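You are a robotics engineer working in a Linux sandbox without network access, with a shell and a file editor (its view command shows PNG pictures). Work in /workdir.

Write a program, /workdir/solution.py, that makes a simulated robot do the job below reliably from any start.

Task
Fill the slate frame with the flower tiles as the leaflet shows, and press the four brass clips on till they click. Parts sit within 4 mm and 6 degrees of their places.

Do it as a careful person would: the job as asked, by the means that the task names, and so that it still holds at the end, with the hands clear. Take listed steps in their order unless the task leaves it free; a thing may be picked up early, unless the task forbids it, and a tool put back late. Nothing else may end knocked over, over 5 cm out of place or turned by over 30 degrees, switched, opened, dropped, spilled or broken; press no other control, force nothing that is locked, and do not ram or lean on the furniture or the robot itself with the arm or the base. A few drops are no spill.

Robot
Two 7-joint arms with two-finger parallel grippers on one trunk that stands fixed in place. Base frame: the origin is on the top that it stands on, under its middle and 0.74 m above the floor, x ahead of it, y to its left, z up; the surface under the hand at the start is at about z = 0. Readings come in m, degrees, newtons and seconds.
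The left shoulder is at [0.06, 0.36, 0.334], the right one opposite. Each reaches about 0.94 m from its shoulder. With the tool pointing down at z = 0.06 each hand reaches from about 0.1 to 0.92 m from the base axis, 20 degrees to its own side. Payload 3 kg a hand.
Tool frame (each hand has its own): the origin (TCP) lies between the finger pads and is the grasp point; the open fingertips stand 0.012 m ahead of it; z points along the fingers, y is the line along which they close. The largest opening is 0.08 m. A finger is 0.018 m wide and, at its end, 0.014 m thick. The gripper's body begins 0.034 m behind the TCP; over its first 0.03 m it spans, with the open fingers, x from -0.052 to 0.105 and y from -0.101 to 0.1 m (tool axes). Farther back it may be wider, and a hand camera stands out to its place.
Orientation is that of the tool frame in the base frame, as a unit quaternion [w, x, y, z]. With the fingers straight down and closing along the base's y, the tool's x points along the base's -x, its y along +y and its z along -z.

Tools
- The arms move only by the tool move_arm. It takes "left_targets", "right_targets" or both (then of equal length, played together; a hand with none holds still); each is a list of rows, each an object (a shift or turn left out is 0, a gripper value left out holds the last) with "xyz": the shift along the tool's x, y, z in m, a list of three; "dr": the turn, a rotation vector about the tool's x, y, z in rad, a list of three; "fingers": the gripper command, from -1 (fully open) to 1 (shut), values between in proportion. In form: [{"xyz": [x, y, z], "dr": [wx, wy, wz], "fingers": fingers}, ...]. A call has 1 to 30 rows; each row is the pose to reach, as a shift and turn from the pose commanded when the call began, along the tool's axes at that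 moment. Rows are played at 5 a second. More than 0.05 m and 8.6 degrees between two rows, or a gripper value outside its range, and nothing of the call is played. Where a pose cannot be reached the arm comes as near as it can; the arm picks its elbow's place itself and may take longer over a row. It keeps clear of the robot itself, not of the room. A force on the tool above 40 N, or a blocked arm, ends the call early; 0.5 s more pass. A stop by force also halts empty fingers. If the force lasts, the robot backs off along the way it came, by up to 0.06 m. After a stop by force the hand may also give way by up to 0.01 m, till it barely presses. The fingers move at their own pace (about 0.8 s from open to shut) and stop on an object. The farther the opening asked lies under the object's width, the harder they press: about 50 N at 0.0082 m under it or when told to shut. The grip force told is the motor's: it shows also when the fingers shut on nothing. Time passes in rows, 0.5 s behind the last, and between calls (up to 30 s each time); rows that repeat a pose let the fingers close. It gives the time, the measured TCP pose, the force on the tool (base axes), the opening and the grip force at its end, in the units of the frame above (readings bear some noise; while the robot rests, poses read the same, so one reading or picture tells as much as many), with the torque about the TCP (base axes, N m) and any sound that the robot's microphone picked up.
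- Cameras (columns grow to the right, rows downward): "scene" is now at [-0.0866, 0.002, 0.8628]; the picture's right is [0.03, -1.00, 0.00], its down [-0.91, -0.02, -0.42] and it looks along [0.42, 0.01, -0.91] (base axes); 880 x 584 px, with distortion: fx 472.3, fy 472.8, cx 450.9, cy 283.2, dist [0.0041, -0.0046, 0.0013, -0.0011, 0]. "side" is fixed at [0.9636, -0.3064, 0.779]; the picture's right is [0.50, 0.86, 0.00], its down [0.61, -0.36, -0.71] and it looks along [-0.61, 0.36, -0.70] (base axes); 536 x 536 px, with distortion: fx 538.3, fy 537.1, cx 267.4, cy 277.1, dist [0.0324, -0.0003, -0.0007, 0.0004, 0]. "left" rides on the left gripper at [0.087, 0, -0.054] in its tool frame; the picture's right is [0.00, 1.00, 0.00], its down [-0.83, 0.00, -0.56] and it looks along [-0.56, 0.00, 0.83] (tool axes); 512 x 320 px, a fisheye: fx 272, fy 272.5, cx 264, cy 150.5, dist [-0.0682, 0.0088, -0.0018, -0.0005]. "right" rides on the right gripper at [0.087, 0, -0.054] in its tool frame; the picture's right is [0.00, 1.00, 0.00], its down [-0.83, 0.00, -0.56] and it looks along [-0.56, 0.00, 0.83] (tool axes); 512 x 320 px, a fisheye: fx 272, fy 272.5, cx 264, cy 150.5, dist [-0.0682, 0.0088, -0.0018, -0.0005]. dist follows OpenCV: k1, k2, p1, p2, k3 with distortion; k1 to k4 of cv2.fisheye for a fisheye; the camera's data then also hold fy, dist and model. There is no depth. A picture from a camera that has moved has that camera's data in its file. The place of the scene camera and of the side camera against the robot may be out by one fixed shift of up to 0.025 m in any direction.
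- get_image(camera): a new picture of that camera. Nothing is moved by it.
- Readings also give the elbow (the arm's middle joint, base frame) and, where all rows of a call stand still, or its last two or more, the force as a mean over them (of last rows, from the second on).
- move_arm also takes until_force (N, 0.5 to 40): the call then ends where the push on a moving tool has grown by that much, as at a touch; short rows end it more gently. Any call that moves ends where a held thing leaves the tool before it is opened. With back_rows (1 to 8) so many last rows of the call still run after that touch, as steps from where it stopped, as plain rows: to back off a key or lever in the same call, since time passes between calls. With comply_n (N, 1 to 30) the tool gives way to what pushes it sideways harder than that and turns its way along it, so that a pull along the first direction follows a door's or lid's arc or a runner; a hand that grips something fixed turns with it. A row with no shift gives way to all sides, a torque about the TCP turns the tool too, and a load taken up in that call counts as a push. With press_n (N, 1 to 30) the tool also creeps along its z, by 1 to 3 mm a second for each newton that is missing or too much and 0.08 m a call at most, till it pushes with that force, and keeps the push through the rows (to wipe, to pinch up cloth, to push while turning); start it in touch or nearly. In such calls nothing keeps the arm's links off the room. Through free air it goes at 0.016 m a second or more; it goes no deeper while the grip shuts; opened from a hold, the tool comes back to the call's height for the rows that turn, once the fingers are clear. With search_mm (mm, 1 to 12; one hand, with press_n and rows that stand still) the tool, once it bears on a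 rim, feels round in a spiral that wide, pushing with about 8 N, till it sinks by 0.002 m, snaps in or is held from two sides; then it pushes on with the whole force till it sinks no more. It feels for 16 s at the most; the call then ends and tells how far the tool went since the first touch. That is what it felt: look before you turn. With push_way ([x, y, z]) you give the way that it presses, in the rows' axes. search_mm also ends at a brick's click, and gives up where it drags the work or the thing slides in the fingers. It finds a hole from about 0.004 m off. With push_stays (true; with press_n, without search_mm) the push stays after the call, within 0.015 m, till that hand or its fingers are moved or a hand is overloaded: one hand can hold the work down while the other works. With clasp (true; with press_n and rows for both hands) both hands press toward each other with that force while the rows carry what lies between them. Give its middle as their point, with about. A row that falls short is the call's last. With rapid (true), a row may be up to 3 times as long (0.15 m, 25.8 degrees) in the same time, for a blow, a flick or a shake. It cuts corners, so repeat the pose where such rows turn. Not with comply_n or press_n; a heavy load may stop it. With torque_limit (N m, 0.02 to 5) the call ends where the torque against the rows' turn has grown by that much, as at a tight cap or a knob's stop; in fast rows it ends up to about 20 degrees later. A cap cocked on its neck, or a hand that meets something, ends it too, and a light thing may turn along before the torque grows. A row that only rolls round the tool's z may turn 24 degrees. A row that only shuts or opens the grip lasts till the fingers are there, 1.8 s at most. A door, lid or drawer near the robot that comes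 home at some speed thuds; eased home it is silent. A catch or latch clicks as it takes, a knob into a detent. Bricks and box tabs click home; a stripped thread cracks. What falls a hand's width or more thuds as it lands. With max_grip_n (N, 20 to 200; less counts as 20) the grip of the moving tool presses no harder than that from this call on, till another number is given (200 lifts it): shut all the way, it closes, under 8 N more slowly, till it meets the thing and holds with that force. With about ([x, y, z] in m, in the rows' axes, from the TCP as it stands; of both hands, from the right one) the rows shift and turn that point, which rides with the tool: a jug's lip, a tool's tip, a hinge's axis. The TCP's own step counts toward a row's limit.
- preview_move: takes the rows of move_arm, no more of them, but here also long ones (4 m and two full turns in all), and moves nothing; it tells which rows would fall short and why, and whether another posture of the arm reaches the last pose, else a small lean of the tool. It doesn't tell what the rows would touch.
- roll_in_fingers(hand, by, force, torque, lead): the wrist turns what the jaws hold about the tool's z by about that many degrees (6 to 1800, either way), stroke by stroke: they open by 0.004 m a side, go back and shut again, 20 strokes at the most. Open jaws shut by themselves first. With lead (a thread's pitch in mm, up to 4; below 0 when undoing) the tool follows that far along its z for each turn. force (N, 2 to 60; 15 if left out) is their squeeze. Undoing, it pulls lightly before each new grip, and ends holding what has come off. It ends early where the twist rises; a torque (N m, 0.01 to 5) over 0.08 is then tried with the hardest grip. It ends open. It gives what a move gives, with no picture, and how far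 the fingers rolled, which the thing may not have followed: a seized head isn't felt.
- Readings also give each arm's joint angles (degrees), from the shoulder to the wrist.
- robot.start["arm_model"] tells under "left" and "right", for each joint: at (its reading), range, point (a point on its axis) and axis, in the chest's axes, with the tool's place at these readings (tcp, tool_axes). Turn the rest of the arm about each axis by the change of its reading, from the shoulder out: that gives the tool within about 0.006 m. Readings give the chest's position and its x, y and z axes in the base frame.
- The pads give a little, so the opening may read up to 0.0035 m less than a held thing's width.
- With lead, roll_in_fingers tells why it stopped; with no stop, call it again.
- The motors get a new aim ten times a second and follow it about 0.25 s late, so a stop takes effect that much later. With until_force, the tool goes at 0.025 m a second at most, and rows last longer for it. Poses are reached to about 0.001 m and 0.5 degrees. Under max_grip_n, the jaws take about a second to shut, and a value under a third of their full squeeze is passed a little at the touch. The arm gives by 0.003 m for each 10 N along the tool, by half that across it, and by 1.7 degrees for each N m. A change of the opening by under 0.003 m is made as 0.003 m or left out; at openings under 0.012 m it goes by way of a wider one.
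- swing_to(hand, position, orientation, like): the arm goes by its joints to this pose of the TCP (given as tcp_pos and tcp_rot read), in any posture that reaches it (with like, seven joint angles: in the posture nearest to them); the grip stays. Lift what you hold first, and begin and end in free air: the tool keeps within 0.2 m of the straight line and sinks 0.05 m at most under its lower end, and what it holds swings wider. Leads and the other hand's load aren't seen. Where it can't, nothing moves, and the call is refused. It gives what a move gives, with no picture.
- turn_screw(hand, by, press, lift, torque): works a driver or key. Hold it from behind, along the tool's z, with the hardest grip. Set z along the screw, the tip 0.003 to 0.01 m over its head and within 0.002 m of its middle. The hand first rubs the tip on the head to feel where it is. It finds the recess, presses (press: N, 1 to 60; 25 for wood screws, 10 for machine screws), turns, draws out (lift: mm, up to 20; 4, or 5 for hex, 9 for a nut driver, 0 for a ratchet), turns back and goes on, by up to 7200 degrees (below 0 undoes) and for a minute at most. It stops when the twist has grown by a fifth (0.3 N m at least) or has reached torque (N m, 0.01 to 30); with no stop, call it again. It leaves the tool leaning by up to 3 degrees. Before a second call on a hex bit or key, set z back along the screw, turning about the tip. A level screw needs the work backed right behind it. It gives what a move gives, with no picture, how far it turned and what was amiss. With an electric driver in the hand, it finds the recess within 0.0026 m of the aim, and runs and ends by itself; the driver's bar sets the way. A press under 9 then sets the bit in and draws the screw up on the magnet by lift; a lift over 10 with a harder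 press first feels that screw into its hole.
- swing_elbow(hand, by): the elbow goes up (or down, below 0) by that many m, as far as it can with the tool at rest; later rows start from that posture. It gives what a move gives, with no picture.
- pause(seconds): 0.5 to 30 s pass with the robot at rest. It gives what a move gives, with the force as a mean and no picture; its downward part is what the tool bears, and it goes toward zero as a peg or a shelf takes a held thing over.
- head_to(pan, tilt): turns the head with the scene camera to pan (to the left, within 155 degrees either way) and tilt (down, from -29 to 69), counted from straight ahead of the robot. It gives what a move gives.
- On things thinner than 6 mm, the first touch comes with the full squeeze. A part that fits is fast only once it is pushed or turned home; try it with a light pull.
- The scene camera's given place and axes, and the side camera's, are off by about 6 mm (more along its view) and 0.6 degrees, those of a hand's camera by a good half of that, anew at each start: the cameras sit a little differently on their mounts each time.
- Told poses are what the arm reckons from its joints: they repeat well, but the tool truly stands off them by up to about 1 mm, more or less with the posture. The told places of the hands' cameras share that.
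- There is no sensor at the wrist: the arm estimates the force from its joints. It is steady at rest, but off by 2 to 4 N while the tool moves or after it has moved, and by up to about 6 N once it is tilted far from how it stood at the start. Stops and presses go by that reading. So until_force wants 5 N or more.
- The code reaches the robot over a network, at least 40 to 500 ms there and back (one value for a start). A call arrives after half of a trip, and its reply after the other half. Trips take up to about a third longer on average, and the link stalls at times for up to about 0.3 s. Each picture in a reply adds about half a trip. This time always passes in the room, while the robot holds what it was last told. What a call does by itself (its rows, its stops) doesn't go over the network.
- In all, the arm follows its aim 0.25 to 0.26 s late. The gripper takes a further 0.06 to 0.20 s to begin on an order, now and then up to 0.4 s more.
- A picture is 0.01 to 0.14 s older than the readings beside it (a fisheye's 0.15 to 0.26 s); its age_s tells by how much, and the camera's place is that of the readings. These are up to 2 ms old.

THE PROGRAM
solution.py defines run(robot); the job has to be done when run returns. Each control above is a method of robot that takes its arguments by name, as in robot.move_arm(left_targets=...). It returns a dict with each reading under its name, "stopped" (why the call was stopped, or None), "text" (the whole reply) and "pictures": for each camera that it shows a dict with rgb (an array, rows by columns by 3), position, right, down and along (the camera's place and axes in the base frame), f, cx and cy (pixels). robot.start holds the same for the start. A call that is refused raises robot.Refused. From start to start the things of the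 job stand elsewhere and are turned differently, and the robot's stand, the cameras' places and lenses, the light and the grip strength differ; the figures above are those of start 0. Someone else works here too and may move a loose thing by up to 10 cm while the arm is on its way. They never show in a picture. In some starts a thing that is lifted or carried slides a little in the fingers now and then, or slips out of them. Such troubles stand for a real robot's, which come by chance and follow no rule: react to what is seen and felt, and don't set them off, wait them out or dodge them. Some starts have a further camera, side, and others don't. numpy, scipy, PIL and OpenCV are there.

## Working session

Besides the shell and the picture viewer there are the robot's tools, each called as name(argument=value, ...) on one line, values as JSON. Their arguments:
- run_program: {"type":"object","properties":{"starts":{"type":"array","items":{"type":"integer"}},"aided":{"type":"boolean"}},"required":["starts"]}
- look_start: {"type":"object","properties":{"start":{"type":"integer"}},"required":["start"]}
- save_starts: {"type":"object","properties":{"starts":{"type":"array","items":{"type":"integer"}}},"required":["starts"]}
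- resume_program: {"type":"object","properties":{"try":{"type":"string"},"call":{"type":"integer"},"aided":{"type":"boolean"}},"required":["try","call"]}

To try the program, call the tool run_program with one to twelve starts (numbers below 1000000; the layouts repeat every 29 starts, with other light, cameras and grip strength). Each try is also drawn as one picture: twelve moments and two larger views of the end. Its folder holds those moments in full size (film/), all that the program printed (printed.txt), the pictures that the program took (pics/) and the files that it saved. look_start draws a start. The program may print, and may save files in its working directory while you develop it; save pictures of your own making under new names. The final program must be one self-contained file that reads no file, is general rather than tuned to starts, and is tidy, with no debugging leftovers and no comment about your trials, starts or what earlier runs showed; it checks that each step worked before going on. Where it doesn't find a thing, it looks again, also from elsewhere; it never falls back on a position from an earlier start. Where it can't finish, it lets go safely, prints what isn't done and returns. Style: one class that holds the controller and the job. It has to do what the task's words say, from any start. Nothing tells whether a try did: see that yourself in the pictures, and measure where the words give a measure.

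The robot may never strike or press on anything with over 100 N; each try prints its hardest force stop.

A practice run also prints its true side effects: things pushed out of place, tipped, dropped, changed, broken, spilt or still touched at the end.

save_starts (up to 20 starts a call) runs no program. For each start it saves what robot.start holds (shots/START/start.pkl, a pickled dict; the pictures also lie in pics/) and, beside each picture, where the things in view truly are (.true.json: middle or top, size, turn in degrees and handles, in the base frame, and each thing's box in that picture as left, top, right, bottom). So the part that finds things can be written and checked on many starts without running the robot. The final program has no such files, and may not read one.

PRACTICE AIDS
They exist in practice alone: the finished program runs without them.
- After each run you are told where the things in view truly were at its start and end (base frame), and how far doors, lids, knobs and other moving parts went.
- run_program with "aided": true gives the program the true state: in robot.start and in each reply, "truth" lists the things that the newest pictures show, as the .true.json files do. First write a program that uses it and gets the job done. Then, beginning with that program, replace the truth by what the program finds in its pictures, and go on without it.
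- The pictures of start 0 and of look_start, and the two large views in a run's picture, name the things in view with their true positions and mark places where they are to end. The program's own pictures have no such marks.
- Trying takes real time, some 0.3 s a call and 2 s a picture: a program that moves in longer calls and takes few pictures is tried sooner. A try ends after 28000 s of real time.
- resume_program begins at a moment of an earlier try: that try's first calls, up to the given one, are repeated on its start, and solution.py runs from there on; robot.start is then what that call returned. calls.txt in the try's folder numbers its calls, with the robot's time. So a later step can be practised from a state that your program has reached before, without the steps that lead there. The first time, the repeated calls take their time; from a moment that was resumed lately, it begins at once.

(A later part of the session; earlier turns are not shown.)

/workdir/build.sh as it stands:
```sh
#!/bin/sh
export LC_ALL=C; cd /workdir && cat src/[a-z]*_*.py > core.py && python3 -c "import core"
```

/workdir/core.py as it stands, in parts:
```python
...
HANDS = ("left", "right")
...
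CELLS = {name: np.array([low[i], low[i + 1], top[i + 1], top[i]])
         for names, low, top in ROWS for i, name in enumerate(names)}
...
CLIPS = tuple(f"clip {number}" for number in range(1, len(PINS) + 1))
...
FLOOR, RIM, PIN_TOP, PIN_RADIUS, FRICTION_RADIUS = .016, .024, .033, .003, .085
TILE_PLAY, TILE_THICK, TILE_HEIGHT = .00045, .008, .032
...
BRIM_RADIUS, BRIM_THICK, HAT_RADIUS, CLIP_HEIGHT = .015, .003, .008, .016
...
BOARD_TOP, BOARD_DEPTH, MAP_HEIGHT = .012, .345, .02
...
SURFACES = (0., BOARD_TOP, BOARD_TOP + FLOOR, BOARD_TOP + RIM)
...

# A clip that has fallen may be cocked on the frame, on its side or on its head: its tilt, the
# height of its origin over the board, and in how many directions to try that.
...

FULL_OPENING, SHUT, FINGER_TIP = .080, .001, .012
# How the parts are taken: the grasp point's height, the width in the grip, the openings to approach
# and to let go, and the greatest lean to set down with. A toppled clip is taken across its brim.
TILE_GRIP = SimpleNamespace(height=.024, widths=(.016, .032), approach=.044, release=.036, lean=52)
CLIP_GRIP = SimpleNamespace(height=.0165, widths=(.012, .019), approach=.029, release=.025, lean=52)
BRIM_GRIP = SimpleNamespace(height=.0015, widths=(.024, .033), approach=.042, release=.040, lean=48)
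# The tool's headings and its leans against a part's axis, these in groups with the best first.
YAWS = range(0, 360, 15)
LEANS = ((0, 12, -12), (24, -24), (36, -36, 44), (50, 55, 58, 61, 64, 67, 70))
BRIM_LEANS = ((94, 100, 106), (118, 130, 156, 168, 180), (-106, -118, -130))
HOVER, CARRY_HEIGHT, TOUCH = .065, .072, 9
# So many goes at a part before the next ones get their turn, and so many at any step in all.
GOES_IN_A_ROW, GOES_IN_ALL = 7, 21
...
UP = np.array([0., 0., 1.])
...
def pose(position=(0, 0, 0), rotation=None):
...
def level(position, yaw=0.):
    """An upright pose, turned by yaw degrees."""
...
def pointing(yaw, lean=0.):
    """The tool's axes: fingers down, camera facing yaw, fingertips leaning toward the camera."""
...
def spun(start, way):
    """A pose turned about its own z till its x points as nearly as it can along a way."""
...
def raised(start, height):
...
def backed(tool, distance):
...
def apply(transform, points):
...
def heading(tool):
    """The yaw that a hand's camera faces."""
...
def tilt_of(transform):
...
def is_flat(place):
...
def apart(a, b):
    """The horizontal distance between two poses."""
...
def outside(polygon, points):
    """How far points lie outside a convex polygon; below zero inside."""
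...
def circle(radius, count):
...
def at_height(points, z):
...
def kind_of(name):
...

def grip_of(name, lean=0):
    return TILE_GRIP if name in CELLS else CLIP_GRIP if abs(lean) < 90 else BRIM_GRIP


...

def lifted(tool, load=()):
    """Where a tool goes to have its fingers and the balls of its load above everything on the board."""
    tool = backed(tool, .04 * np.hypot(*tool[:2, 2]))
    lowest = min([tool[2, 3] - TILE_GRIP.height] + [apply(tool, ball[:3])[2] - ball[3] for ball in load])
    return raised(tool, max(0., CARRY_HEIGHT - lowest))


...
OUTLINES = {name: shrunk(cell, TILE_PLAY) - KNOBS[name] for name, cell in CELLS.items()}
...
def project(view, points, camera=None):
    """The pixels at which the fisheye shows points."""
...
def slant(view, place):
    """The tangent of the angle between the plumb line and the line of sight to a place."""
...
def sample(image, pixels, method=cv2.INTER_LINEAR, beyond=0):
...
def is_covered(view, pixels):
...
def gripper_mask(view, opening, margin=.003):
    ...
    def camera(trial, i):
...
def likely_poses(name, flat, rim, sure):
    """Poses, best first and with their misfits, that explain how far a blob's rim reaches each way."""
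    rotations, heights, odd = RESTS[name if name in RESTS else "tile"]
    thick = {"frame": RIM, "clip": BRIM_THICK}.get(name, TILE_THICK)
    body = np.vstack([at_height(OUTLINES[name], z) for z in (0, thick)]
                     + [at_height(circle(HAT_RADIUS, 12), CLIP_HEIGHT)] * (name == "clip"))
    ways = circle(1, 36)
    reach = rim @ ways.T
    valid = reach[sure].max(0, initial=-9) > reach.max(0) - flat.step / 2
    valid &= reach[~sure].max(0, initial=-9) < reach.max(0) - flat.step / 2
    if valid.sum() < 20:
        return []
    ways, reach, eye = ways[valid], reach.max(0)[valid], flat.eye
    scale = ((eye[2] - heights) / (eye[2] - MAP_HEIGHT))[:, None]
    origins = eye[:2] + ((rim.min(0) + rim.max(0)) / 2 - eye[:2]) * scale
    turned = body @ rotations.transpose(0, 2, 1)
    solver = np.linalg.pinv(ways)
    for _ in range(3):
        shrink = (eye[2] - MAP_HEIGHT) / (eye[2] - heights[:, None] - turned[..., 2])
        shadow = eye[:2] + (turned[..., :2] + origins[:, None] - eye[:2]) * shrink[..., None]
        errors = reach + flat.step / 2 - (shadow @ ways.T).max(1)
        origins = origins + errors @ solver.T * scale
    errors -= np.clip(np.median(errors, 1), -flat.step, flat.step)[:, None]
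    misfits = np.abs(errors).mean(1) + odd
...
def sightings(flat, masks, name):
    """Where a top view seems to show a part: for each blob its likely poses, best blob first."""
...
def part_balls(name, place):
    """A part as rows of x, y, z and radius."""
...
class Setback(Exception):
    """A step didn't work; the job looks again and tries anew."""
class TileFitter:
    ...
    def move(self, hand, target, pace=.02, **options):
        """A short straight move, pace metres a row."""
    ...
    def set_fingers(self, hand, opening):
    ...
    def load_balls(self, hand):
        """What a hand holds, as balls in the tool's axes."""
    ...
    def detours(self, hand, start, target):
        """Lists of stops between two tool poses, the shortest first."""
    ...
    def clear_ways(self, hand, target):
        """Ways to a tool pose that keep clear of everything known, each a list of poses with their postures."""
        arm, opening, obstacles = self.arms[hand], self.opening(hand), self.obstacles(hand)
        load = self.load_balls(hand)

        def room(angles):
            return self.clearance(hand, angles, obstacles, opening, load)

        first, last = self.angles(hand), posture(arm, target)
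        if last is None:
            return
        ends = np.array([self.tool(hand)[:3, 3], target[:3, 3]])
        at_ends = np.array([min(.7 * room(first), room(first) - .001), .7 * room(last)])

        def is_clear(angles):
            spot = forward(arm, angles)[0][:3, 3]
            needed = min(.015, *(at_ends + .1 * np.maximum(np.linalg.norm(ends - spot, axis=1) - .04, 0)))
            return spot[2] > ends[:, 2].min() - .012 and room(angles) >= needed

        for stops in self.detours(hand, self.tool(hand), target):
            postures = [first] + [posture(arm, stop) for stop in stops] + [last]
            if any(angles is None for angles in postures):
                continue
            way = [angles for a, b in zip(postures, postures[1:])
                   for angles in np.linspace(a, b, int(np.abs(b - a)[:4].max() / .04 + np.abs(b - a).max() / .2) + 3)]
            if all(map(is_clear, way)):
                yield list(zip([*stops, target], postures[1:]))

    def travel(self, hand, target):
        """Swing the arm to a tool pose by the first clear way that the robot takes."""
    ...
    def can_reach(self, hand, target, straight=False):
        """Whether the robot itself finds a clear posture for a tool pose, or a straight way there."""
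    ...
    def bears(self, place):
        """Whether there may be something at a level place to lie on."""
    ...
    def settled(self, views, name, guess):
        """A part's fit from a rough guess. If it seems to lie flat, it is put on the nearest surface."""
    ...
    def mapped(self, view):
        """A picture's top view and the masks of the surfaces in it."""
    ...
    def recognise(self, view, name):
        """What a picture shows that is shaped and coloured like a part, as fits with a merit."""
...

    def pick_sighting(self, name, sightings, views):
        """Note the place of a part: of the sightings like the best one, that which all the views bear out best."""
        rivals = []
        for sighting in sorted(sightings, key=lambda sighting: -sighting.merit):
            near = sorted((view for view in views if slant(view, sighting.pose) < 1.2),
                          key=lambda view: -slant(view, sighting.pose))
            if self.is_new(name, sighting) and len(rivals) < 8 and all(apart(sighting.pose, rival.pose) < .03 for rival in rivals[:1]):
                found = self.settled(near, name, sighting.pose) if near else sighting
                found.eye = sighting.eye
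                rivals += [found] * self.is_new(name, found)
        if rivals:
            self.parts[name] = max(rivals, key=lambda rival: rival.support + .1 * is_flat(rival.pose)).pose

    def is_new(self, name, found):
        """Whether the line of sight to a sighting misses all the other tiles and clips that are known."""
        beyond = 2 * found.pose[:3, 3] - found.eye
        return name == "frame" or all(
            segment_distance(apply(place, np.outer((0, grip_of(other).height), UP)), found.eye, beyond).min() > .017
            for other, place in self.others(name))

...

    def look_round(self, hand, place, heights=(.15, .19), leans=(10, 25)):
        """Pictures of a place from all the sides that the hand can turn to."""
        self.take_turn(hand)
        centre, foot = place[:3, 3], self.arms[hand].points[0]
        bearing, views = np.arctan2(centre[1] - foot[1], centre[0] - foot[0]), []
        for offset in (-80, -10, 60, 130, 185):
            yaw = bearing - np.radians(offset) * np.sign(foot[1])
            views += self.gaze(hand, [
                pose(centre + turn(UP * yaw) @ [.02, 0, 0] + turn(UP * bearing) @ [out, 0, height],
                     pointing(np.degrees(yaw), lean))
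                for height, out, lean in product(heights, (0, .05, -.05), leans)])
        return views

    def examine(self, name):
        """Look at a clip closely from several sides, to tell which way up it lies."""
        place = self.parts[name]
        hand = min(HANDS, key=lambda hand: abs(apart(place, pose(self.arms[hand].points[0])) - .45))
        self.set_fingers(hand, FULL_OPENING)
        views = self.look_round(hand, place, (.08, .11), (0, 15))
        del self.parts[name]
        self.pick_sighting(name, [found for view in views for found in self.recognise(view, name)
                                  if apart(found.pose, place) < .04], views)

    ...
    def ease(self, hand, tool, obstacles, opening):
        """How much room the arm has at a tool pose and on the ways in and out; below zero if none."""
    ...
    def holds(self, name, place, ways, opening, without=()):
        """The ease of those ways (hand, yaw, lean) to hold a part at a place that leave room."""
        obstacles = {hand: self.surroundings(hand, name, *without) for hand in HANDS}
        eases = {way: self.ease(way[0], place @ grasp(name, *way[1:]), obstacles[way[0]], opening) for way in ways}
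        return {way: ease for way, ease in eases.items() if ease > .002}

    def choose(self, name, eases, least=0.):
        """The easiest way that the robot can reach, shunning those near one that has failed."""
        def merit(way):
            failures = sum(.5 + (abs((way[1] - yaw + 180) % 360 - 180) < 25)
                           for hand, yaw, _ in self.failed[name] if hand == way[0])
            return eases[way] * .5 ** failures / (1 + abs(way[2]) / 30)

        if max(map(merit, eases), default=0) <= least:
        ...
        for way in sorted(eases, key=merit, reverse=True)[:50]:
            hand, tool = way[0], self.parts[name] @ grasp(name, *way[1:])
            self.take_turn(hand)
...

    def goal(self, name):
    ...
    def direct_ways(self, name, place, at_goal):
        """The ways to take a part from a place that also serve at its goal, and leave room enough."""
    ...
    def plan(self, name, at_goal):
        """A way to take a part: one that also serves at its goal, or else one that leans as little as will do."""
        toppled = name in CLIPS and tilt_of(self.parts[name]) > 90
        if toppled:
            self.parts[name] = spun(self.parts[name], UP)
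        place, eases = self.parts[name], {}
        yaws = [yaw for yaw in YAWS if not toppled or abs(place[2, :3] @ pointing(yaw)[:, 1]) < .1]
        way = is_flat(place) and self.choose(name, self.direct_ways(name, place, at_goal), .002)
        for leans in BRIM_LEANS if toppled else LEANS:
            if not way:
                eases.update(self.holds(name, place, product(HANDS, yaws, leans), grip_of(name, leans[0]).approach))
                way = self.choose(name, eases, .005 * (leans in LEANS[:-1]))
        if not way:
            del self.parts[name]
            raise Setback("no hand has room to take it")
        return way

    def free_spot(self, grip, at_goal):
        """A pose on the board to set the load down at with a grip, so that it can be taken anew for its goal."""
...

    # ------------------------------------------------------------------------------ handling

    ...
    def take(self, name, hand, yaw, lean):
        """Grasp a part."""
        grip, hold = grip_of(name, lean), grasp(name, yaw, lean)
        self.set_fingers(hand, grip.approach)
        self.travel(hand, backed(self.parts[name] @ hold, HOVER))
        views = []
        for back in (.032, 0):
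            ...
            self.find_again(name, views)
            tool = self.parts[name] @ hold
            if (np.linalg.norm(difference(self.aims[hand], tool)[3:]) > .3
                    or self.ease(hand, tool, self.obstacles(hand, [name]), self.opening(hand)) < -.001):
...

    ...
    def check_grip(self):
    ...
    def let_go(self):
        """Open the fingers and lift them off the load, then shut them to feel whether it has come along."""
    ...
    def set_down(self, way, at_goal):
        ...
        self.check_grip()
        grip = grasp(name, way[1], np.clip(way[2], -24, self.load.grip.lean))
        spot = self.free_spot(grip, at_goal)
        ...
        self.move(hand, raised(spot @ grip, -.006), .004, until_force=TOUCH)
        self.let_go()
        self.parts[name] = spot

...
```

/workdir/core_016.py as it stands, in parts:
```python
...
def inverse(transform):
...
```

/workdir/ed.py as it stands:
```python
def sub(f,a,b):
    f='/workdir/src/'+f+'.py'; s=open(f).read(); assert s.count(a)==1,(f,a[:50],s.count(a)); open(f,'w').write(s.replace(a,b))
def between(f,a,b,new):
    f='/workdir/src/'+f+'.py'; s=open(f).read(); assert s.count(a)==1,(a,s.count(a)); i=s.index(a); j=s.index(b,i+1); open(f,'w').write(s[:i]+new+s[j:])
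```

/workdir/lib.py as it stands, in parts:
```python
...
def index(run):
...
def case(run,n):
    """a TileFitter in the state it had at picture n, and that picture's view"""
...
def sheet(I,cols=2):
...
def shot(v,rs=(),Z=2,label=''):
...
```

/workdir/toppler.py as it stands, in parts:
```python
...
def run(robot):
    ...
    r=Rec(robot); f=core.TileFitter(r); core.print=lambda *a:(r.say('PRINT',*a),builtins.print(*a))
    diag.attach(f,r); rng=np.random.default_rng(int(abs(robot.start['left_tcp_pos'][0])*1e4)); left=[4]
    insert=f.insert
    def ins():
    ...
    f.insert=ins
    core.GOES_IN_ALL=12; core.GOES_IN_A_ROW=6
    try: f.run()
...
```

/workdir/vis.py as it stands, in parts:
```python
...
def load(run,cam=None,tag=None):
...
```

View /workdir/v/a.png

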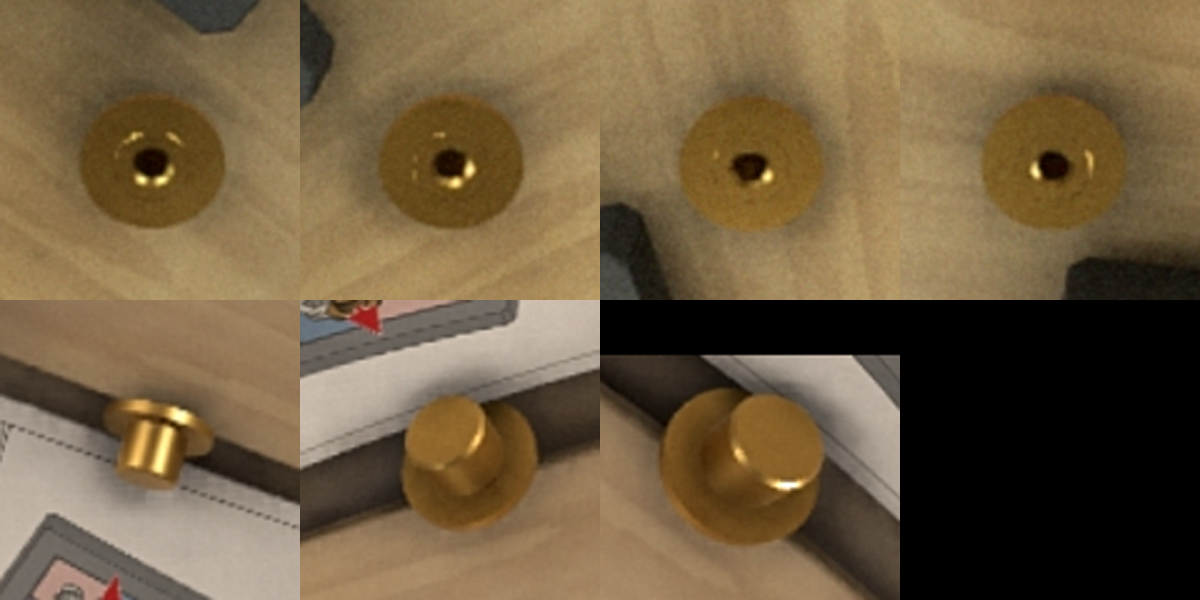

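```bash
cd /workdir && cat > e11.py <<'EOF'
from ed import *
between('a_head','# A clip that has fallen may','FULL_OPENING',
'''# A clip that has fallen may be cocked on the frame or on the board's edge, lie on its side or stand
# on its head: its tilt, the height of its origin over the board, and in how many directions to try that.
CLIP_RESTS = ((24, RIM + .006, 8), (36, -.003, 12), (117, .0145, 18), (180, CLIP_HEIGHT, 1))

''')
between('a_head','# How the parts are taken','HOVER, CARRY',
'''# How the parts are taken: the grasp point's height, the width in the grip, the openings to approach
# and to let go, and the leans and the room with which they are set down. A toppled clip is set down
# with the tool leaning far, so that it falls upright.
TILE_GRIP = SimpleNamespace(height=.024, widths=(.016, .032), approach=.044, release=.036, leans=(-24, 52), room=.025)
CLIP_GRIP = SimpleNamespace(height=.0165, widths=(.012, .019), approach=.029, release=.025, leans=(-24, 52), room=.025)
TOPPLED_GRIP = SimpleNamespace(height=.004, widths=(.012, .033), approach=.042, release=.04, leans=(48, 48), room=.12)
# The tool's headings and its leans, these in groups with the best first.
YAWS = range(0, 360, 15)
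LEANS = ((0, 12, -12), (24, -24), (36, -36, 44), (50, 55, 58, 61, 64, 67, 70))
RIGHTING_LEANS = (-12, -18, -24)
''')
between('a_head','def grip_of(name, lean=0):','def lifted(',
'''def grip_of(name, place=pose()):
    return TILE_GRIP if name in CELLS else CLIP_GRIP if tilt_of(place) < 90 else TOPPLED_GRIP


def grasp(name, place, yaw, lean):
    """The tool's pose on a part. Yaw and lean count from the part's axes, or from level ones if it has toppled.

    A toppled clip, and a part at which the tool leans far, are taken with the tips of the fingers.
    """
    grip = grip_of(name, place)
    middle = place @ pose(UP * grip.height)
    if grip is TOPPLED_GRIP:
        middle = level(middle[:3, 3], heading(place))
    return backed(middle @ pose(rotation=pointing(yaw, lean)), .006 * (lean > 40 or grip is TOPPLED_GRIP))


def body_of(kind):
    """The corners of a part's body, without a tile's knob or the frame's pins."""
    thick = {"frame": RIM, "clip": BRIM_THICK}.get(kind, TILE_THICK)
    return np.vstack([at_height(OUTLINES[kind], z) for z in (0, thick)]
                     + [at_height(circle(HAT_RADIUS, 12), CLIP_HEIGHT)] * (kind == "clip"))


''')
between('bb_find','    thick = {"frame"','    ways = circle(1, 36)','')
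sub('bb_find','turned = body @','turned = body_of(name) @')
sub('f_job','place @ grasp(name, *way[1:])','grasp(name, place, *way[1:])')
sub('f_job','self.parts[name] @ grasp(name, *way[1:])','grasp(name, self.parts[name], *way[1:])')
between('f_job','        toppled = name in CLIPS and','        if not way:\n            del',
'''        place, eases = self.parts[name], {}
        grip = grip_of(name, place)
        if grip is TOPPLED_GRIP:
            place = self.parts[name] = spun(place, UP)
            way = self.choose(name, self.holds(name, place, product(HANDS, [0], RIGHTING_LEANS), grip.approach), .002)
        else:
            way = is_flat(place) and self.choose(name, self.direct_ways(name, place, at_goal), .002)
        for leans in LEANS:
            if not way:
                eases.update(self.holds(name, place, product(HANDS, YAWS, leans), grip.approach))
                way = self.choose(name, eases, .005 * (leans is not LEANS[-1]))
''')
sub('f_job','''        grip, hold = grip_of(name, lean), grasp(name, yaw, lean)
        self.set_fingers(hand, grip.approach)
        self.travel(hand, backed(self.parts[name] @ hold, HOVER))
''','''        grip = grip_of(name, self.parts[name])
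        self.set_fingers(hand, grip.approach)
        self.travel(hand, backed(grasp(name, self.parts[name], yaw, lean), HOVER))
''')
sub('f_job','''            tool = self.parts[name] @ hold
            if (np.linalg''','''            tool = grasp(name, self.parts[name], yaw, lean)
            if (grip_of(name, self.parts[name]) is not grip
                    or np.linalg''')
between('f_job','    def free_spot(','    # ------------------------------------------------------------------------------ handling',
'''    def free_spot(self, hold, at_goal):
        """A pose on the board to set the load down at with a hold, so that it can be taken anew for its goal."""
        hand, name, grip, origin = self.load.hand, self.load.name, self.load.grip, self.load.origin
        frame, foot = self.parts["frame"], self.leaflet[0, 3]
        spots = np.array(list(product(foot - np.arange(.06, .29, .02), frame[1, 3] + np.arange(-.3, .31, .02))))
        things = np.vstack([part_balls(kind_of(other), place) for other, place in self.parts.items()])
        radius = np.linalg.norm(OUTLINES[kind_of(name)], axis=1).max()
        room = np.minimum((cdist(spots, things[:, :2]) - things[:, 3]).min(1) - radius, foot - spots[:, 0])
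        room[outside(OUTLINES["frame"], apply(inverse(frame), at_height(spots, 0.))) < 0] = -1
        unsure = (np.linalg.norm(spots - origin[:2, 3], axis=1) < .06) * (not is_flat(origin))
        obstacles = self.obstacles(hand)
        for i in np.argsort(.04 * np.abs(spots[:, 1]) + .02 * unsure - np.minimum(room, grip.room))[:60]:
            if room[i] < .004:
                continue
            places = [level([*spots[i], BOARD_TOP], yaw) for yaw in YAWS[::2]]
            eases = [self.ease(hand, place @ hold, obstacles, grip.release) for place in places]
            for j in np.argsort(eases)[::-1][:4]:
                tool = places[j] @ hold
                if (eases[j] > .006 and self.direct_ways(name, places[j], at_goal) and self.can_reach(hand, tool)
                        and any(self.clear_ways(hand, lifted(tool, self.load_balls(hand))))):
                    return places[j]
        raise Setback("no free spot was found on the board")

''')
between('f_job','        grip = grasp(name, way[1], np.clip','        self.let_go()\n        self.parts[name] = spot',
'''        hold = grasp(name, pose(), way[1], np.clip(way[2], *self.load.grip.leans))
        spot = self.free_spot(hold, at_goal)
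        self.travel(hand, lifted(spot @ hold, self.load_balls(hand)))
        self.check_grip()
        self.move(hand, raised(spot @ hold, .025), .006, until_force=TOUCH)
        self.move(hand, raised(spot @ hold, -.006), .004, until_force=TOUCH)
''')
sub('d_control','''        def is_clear(angles):''','''        def is_clear(angles, dip):''')
sub('d_control','ends[:, 2].min() - .012 and','ends[:, 2].min() - dip and')
sub('d_control','for stops in self.detours(hand, self.tool(hand), target):','for dip, stops in product((.012, .045), self.detours(hand, self.tool(hand), target)):')
sub('d_control','if all(map(is_clear, way)):','if all(is_clear(angles, dip) for angles in way):')
between('e_look','    def pick_sighting(','    def is_new(',
'''    def credit(self, name, found):
        """How believable a fit is: borne out by the pictures, resting on something, and best of all lying flat."""
        lowest = apply(found.pose, body_of(kind_of(name)))[:, 2].min()
        afloat = min(abs(lowest - z) for z in SURFACES
                     if z == 0 or name == "frame" or self.bears(level([*found.pose[:2, 3], z])))
        return found.support + .1 * is_flat(found.pose) - 25 * max(0., afloat - .002)

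    def pick_sighting(self, name, seen, views):
        """Note the place of a part: of the sightings like the best one, that which all the views bear out best."""
        rivals = []
        for sighting in sorted(seen, key=lambda sighting: -sighting.merit):
            near = sorted((view for view in views if slant(view, sighting.pose) < 1.2),
                          key=lambda view: -slant(view, sighting.pose))
            alike = not rivals or apart(sighting.pose, rivals[0].pose) < .03
            if alike and len(rivals) < 8 and self.is_new(name, sighting):
                found = self.settled(near, name, sighting.pose) if near else sighting
                found.eye = sighting.eye
                rivals += [found] * self.is_new(name, found)
        if rivals:
            self.parts[name] = max(rivals, key=lambda rival: self.credit(name, rival)).pose

''')
sub('e_look','heights=(.15, .19), leans=(10, 25)):','ahead=.02, heights=(.15, .19), leans=(10, 25)):')
sub('e_look','@ [.02, 0, 0] +','@ [ahead, 0, 0] +')
sub('e_look','place, (.08, .11), (0, 15))','place, -.015, (.08, .11), (0, 15))')
EOF
python3 e11.py && ./build.sh && OMP_NUM_THREADS=1 python3 ex.py; python3 g1.py | sed -n 5p; OMP_NUM_THREADS=1 python3 sv.py core 02 | cut -c1-200 | tail -30
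```

```text
56 bad 0 Counter({120: 22, 0: 16, 180: 10, 40: 8})
32
50 surveys 110s
clip 177 bad 43 err [ 1.2  3.4 30.3]
   025_start8 46 clip 0 0.02 None 0
   026_start24 1588 clip 29 0.048 4.7 0
   026_start24 1699 clip 180 0.008 12.0 0
   026_start8 45 clip 0 0.02 None 0
   026_start8 257 clip 0 0.02 None 0
   026_start8 885 clip 0 0.02 None 0
   028_start43 58 clip 0 0.02 None 0
   028_start43 113 clip 0 0.02 None 0
  odd ok: []
tile 221 bad 1 err [1.3 2.6 5.5]
   026_start8 885 teal 1 0.043 28.9 16
```

```bash
cd /workdir; export OMP_NUM_THREADS=1; python3 sv.py core_031 02 | cut -c1-200 | tail -22; python3 sv.py core 03 | cut -c1-400 | tail -40
```

```text
50 surveys 54s
clip 177 bad 41 err [ 1.2  3.1 30.6]
   025_start8 46 clip 0 0.02 None 0
   026_start24 1588 clip 29 0.048 14.2 0
   026_start24 1699 clip 180 0.008 12.0 0
   026_start8 45 clip 0 0.02 None 0
   026_start8 257 clip 0 0.02 None 0
   026_start8 885 clip 0 0.02 None 0
   028_start43 58 clip 0 0.02 None 0
   028_start43 113 clip 0 0.02 None 0
  odd ok: []
tile 221 bad 7 err [ 1.3  2.9 22.2]
   025_start24 441 blue 0 0.028 24.3 33
   025_start8 46 purple 0 0.028 12.9 0
   026_start8 45 purple 0 0.028 12.9 0
   026_start8 885 teal 1 0.043 28.9 16
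   029_start80 111 purple 0 0.028 14.0 0
   029_start85 53 purple 0 0.028 13.3 0
51 surveys 90s
clip 185 bad 18 err [ 1.6  5.4 14.1]
   031_start61 345 clip 0 0.02 13.2 175
   031_start69 509 clip 26 0.05 6.7 0
   031_start69 710 clip 26 0.05 6.9 0
   031_start69 880 clip 26 0.05 6.5 0
   031_start70 332 clip 0 0.02 7.4 127
   031_start70 572 clip 21 0.049 4.1 0
   032_start47 650 clip 180 0.02 8.6 30
   032_start52 53 clip 0 0.02 4.1 139
   032_start52 53 clip 0 0.02 2.5 24
   032_start52 136 clip 0 0.02 18.6 0
   032_start52 622 clip 0 0.02 8.1 175
   032_start52 622 clip 0 0.02 2.2 26
   032_start52 622 clip 0 0.02 18.7 0
   032_start58 53 clip 0 0.02 7.9 26
   032_start58 513 clip 39 0.016 10.4 0
   032_start58 572 clip 0 0.02 4.7 22
   032_start58 736 clip 39 0.016 11.8 0
   032_start58 814 clip 39 0.016 9.6 0
  odd ok: [(117, 115, 2.1), (117, 115, 1.2), (180, 172, 0.8), (180, 171, 0.7), (180, 177, 2.0), (116, 119, 3.7), (116, 118, 3.4), (117, 119, 3.2), (117, 121, 2.5), (117, 120, 3.0), (117, 114, 1.7), (39, 33, 7.1), (117, 119, 3.3), (117, 126, 7.3), (117, 126, 7.3), (39, 49, 6.4), (117, 125, 5.9), (39, 45, 6.1)]
tile 123 bad 0 err [1.2 2.7 4.1]
```

```bash
cd /workdir && grep -E "^# survey|#   clip" runs/028_start43/trace.txt | cut -c1-120 | head -14; cat > g3.py <<'EOF'
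from lib import *
run='028_start43'; ns=[n for n,c in index(run).items() if 'survey' in c['snap']['stack'] and 58<=n<75][:4]
I=[]
for n in ns:
    f,v=case(run,n); I.append(shot(v,Z=1.25 and 1))
    print(n,[(np.array(t['centre'])*1e3).round() for t in v.truth if 'clip' in t['name']],[(r.pose[:3,3]*1e3).round() for r in f.recognise(v,'clip')][:7])
sheet(I)
EOF
python3 g3.py | sed 's/array//g; s/  */ /g' | cut -c1-420
```

```text
# survey 3.0s foot 0.561
# survey 2.9s foot 0.565
# survey 3.1s foot 0.566
# survey 8.1s foot 0.566
#   clip 1 [ 486. -203.   12.] ERR [-0.1  1.  -0. ] dyaw 0.0 tilt 0/0
#   clip 2 [ 494. -297.   12.] ERR [-0.  1.  0.] dyaw 0.0 tilt 0/0
#   clip 3 [444. -88.  12.] ERR [0.5 1.2 0. ] dyaw 0.0 tilt 0/0
#   clip 4 [ 480. -141.   12.] ERR [0.6 1.3 0. ] dyaw 0.0 tilt 0/0
58 [([443., -89., 20.]), ([ 486., -204., 20.]), ([ 494., -298., 20.]), ([ 479., -142., 20.])] []
60 [([443., -89., 20.]), ([ 486., -204., 20.]), ([ 494., -298., 20.]), ([ 479., -142., 20.])] [([444., -91., 12.]), ([ 481., -143., 12.]), ([ 488., -206., 12.]), ([446., -94., 8.]), ([440., -83., 25.]), ([440., -83., 25.])]
66 [([443., -89., 20.]), ([ 486., -204., 20.]), ([ 494., -298., 20.]), ([ 479., -142., 20.])] [([ 486., -203., 12.]), ([ 479., -141., 12.]), ([442., -88., 12.]), ([ 481., -209., 24.]), ([ 481., -208., 25.])]
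68 [([443., -89., 20.]), ([ 486., -204., 20.]), ([ 494., -298., 20.]), ([ 479., -142., 20.])] []
```

View /workdir/v/a.png

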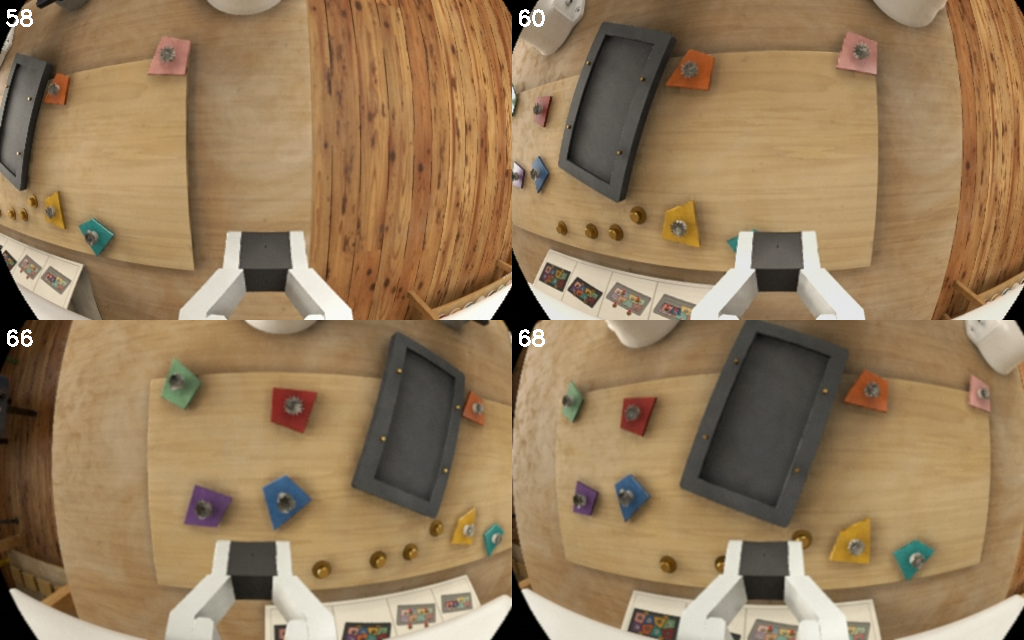

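```bash
cd /workdir && cat > g3.py <<'EOF'
from lib import *
I=[]
for run,n,c in (('028_start43',66,(.494,-.298)),('028_start43',68,(.494,-.298)),('026_start8',None,None)):
    if n is None:
        ns=[n for n,c in index(run).items() if 'survey' in c['snap']['stack'] and n>=45][:4]
        for n in ns:
            f,v=case(run,n); print(n,[(np.array(t['centre'])*1e3).round() for t in v.truth if 'clip' in t['name']],[(r.pose[:3,3]*1e3).round() for r in f.recognise(v,'clip')][:7])
        break
    f,v=case(run,n); flat,masks=f.mapped(v); i,j=np.unravel_index(np.linalg.norm(flat.places-c,axis=2).argmin(),flat.seen.shape)
    im=sample(v.rgb,project(v,np.dstack([flat.places,np.full(flat.seen.shape,.02)])))[i-25:i+25,j-25:j+25]
    m=np.dstack([masks['orange'],masks['clip'],masks['wood']])[i-25:i+25,j-25:j+25]*200.
    I+=[cv2.resize(a[:,:,::-1].astype('u1'),None,fx=5,fy=5,interpolation=0) for a in (im,m)]
    for poses in sightings(flat,masks,'clip'):
        r=f.settled([v],'clip',poses[0][0]); print(n,poses[0][0][:3,3]*1e3,'mis %.1f'%(poses[0][1]*1e3),'sup %.2f'%r.support,f.is_new('clip',SimpleNamespace(pose=r.pose,eye=v.camera[:3,3])))
    print(f.woods,(flat.tint[i,j-14:j+15:2]-f.woods[v.hand]).T)
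sheet(I,4)
EOF
python3 g3.py | sed 's/array//g; s/  */ /g' | cut -c1-420
```

```text
66 [ 478.86 -141.41 12. ] mis 0.2 sup 1.00 True
66 [442.04 -88.73 12. ] mis 0.2 sup 1.00 True
66 [ 485.48 -203.3 12. ] mis 0.2 sup 1.00 True
{'left': ([0.19, 0.34], dtype=float32), 'right': ([0.18, 0.34], dtype=float32)} [[-0.03 -0.02 0.01 0.09 0.07 -0.04 -0.01 0.08 0.1 0.1 0.1 0.07 0.02 0.01 0.01]
 [-0.02 -0.02 0.03 0.28 0.32 0.06 0.11 0.32 0.39 0.38 0.37 0.21 0.03 -0. -0. ]]
{'left': ([0.19, 0.34], dtype=float32), 'right': ([0.18, 0.34], dtype=float32)} [[-0.02 -0.02 -0.02 0.02 0.07 0.12 0.13 0.11 0.12 0.17 0.17 0.15 0.08 0.03 0.01]
 [-0.02 -0.02 -0. 0.08 0.23 0.4 0.42 0.37 0.4 0.56 0.54 0.43 0.19 0.04 0.02]]
45 [([ 521., -302., 20.]), ([489., -71., 20.]), ([ 464., -374., 20.]), ([ 472., -194., 20.])] []
47 [([ 521., -302., 20.]), ([489., -71., 20.]), ([ 464., -374., 20.]), ([ 472., -194., 20.])] [([490., -71., 12.]), ([ 472., -194., 12.]), ([484., -64., 25.]), ([485., -65., 26.]), ([507., 511., 16.])]
51 [([ 521., -302., 20.]), ([489., -71., 20.]), ([ 464., -374., 20.]), ([ 472., -194., 20.])] [([ 473., -191., 12.]), ([ 468., -198., 25.]), ([ 476., -188., 7.]), ([ 469., -197., 26.]), ([491., -67., 12.])]
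53 [([ 521., -302., 20.]), ([489., -71., 20.]), ([ 464., -374., 20.]), ([ 472., -194., 20.])] [([ 463., -372., 12.]), ([ 458., -364., 25.])]
```

View /workdir/v/a.png

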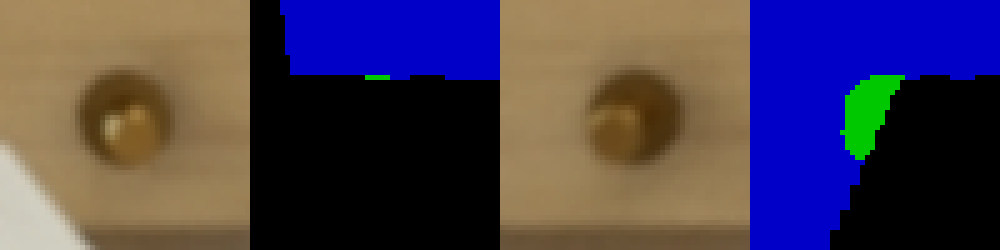

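```bash
cd /workdir && cat > g3.py <<'EOF'
from lib import *
I=[]
for run,n in (('028_start43',66),('028_start43',60),('032_start44',584),('032_start58',628)):
    f,v=case(run,n); im=shot(v,Z=1); cv2.drawContours(im,cv2.findContours(1-v.covered,cv2.RETR_LIST,cv2.CHAIN_APPROX_NONE)[0],-1,(0,0,255),1); I.append(im)
sheet(I)
EOF
python3 g3.py
```

```text
(no output)
```

View /workdir/v/a.png

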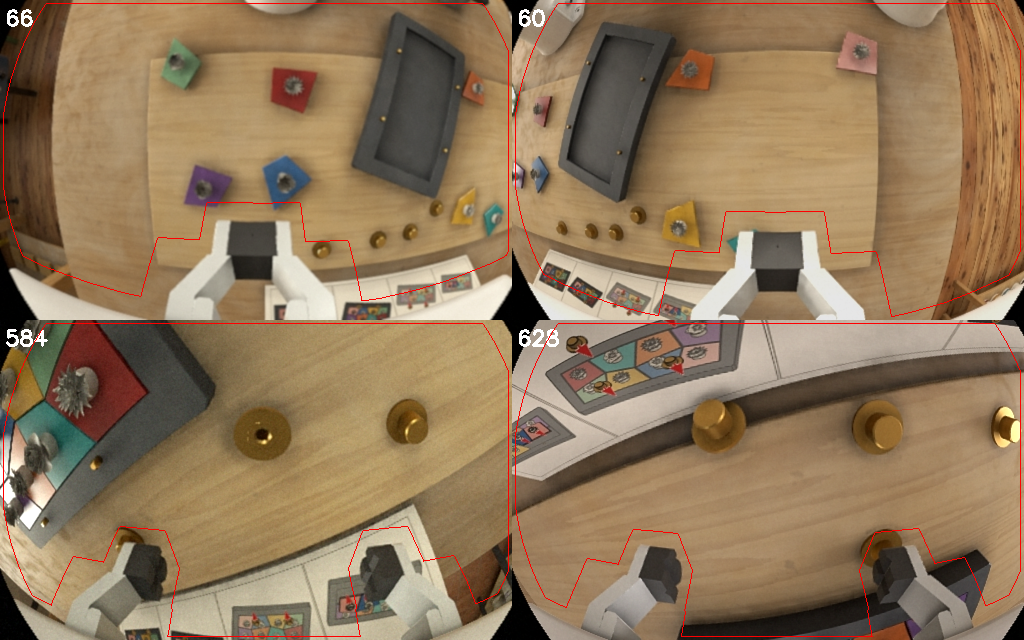

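```bash
cd /workdir && cat > g4.py <<'EOF'
from lib import *
import copy
f,v0=case('028_start43',66); M=f.told_mounts['right']
X,Y=np.meshgrid(np.arange(.11,.565,.01),np.arange(-.6,.601,.01),indexing='ij')
def cover(rounds,R=.021):
    tot=np.zeros(X.shape,int); out=[]
    for dx,dy,op in rounds:
        for y in (.39,.13,-.13,-.39):
            v=copy.copy(v0); v.tool=pose((.37+dx,y+dy,.3),pointing(0,32)); v.camera=v.tool@M; v.covered=gripper_mask(v,op); ok=np.ones(X.shape,bool); e=v.camera[:3,3]
            for c in circle(R,8):
                P=np.dstack([X+c[0],Y+c[1],0*X+.02]); ok&=~is_covered(v,project(v,P))&(np.hypot(P[...,0]-e[0],P[...,1]-e[1])<1.19*(e[2]-.02))
            tot+=ok
        out.append(int((tot==0).sum()))
    return out,tot
if __name__=='__main__':
  for rounds in ([(0,0,0),(-.04,.08,0),(.03,-.08,0)],[(0,0,0),(.03,0,.08),(-.02,.1,.08),(.03,-.1,0)],[(0,0,0),(.04,.09,.08),(.02,-.09,0)],[(0,0,0),(.04,.07,.08),(.04,-.07,.08)],[(.03,0,0),(.04,.07,.08),(.04,-.07,.08)]):
    o,t=cover(rounds); print(rounds,o,[int((t[i]==0).sum()) for i in range(35,len(X))],[int((t[i]==0).sum()) for i in range(3)])
  o,t=cover([(0,0,0),(-.04,.08,0),(.03,-.08,0)])
  for i in range(37,len(X)): print('%.2f'%X[i,0],''.join('.123456789'[min(k,9)] for k in t[i]))
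EOF
python3 g4.py
```

```text
[(0, 0, 0), (-0.04, 0.08, 0), (0.03, -0.08, 0)] [345, 59, 2] [0, 0, 0, 0, 0, 0, 0, 0, 0, 0, 2] [0, 0, 0]
[(0, 0, 0), (0.03, 0, 0.08), (-0.02, 0.1, 0.08), (0.03, -0.1, 0)] [345, 221, 45, 0] [0, 0, 0, 0, 0, 0, 0, 0, 0, 0, 0] [0, 0, 0]
[(0, 0, 0), (0.04, 0.09, 0.08), (0.02, -0.09, 0)] [345, 131, 37] [0, 0, 0, 0, 0, 0, 0, 0, 0, 0, 0] [27, 10, 0]
[(0, 0, 0), (0.04, 0.07, 0.08), (0.04, -0.07, 0.08)] [345, 131, 65] [0, 0, 0, 0, 0, 0, 0, 0, 0, 1, 2] [47, 15, 0]
[(0.03, 0, 0), (0.04, 0.07, 0.08), (0.04, -0.07, 0.08)] [468, 284, 202] [0, 0, 0, 0, 0, 0, 0, 0, 0, 0, 0] [109, 63, 24]
0.48 4444322233332222223333344555554333444444444455566778887765556555555444555667777766544443333332222223344444333333322233322
0.49 4444322223322222222333344455554333344344444445556777877765554554554444455567777666544433323322222222344443333333222233222
0.50 3433322223322222222333333334444333344344444445556666666665554554554444455566665555544433323322222222333332333333222233222
0.51 3333222222322222222233322233333333334334444444556555655555544454444444445565555444444333322222222222333332223332222222222
0.52 2333222222222222222223322223333333333334444444455555455555544444344444444555554444444333221222222222233322223332222212222
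0.53 2332222222122222222223322223323333332333444444455555455455444434334444444555554443443333221122222222233322223322222211222
0.54 2232222222122222222222222222322333332333444444444554445445444433334444444445544443343333211122222222233222222322222111222
0.55 2232222221112222222222122222322333322233444444443454445444444322334444444434544443333332111122222222223222222222221111222
0.56 121222222111122222222111221212223332222334444443334434232244322223344444433344342211332111111222222222222211..22111111122
```

```bash
cd /workdir && sed -i 's/core.GOES_IN_ALL=12; core.GOES_IN_A_ROW=6/core.GOES_IN_ALL=14; core.GOES_IN_A_ROW=7/; s/left=\[4\]/left=[3]/' toppler.py && cp toppler.py solution.py && rm -rf src_032 && cp -r src src_033 && OMP_NUM_THREADS=1 python3 fake.py 3 6 1; df -h /workdir | tail -1
```

```text
3 calls 314 drags 0 15s OK
4 calls 342 drags 0 17s clip 3: it slipped out of the fingers; OK
5 calls 436 drags 0 24s purple: it slipped out of the fingers; blue: it didn't go in; clip 3: moved; clip 4: moved; OK
/dev/vda        252G  7.3G   74G   9% /
```

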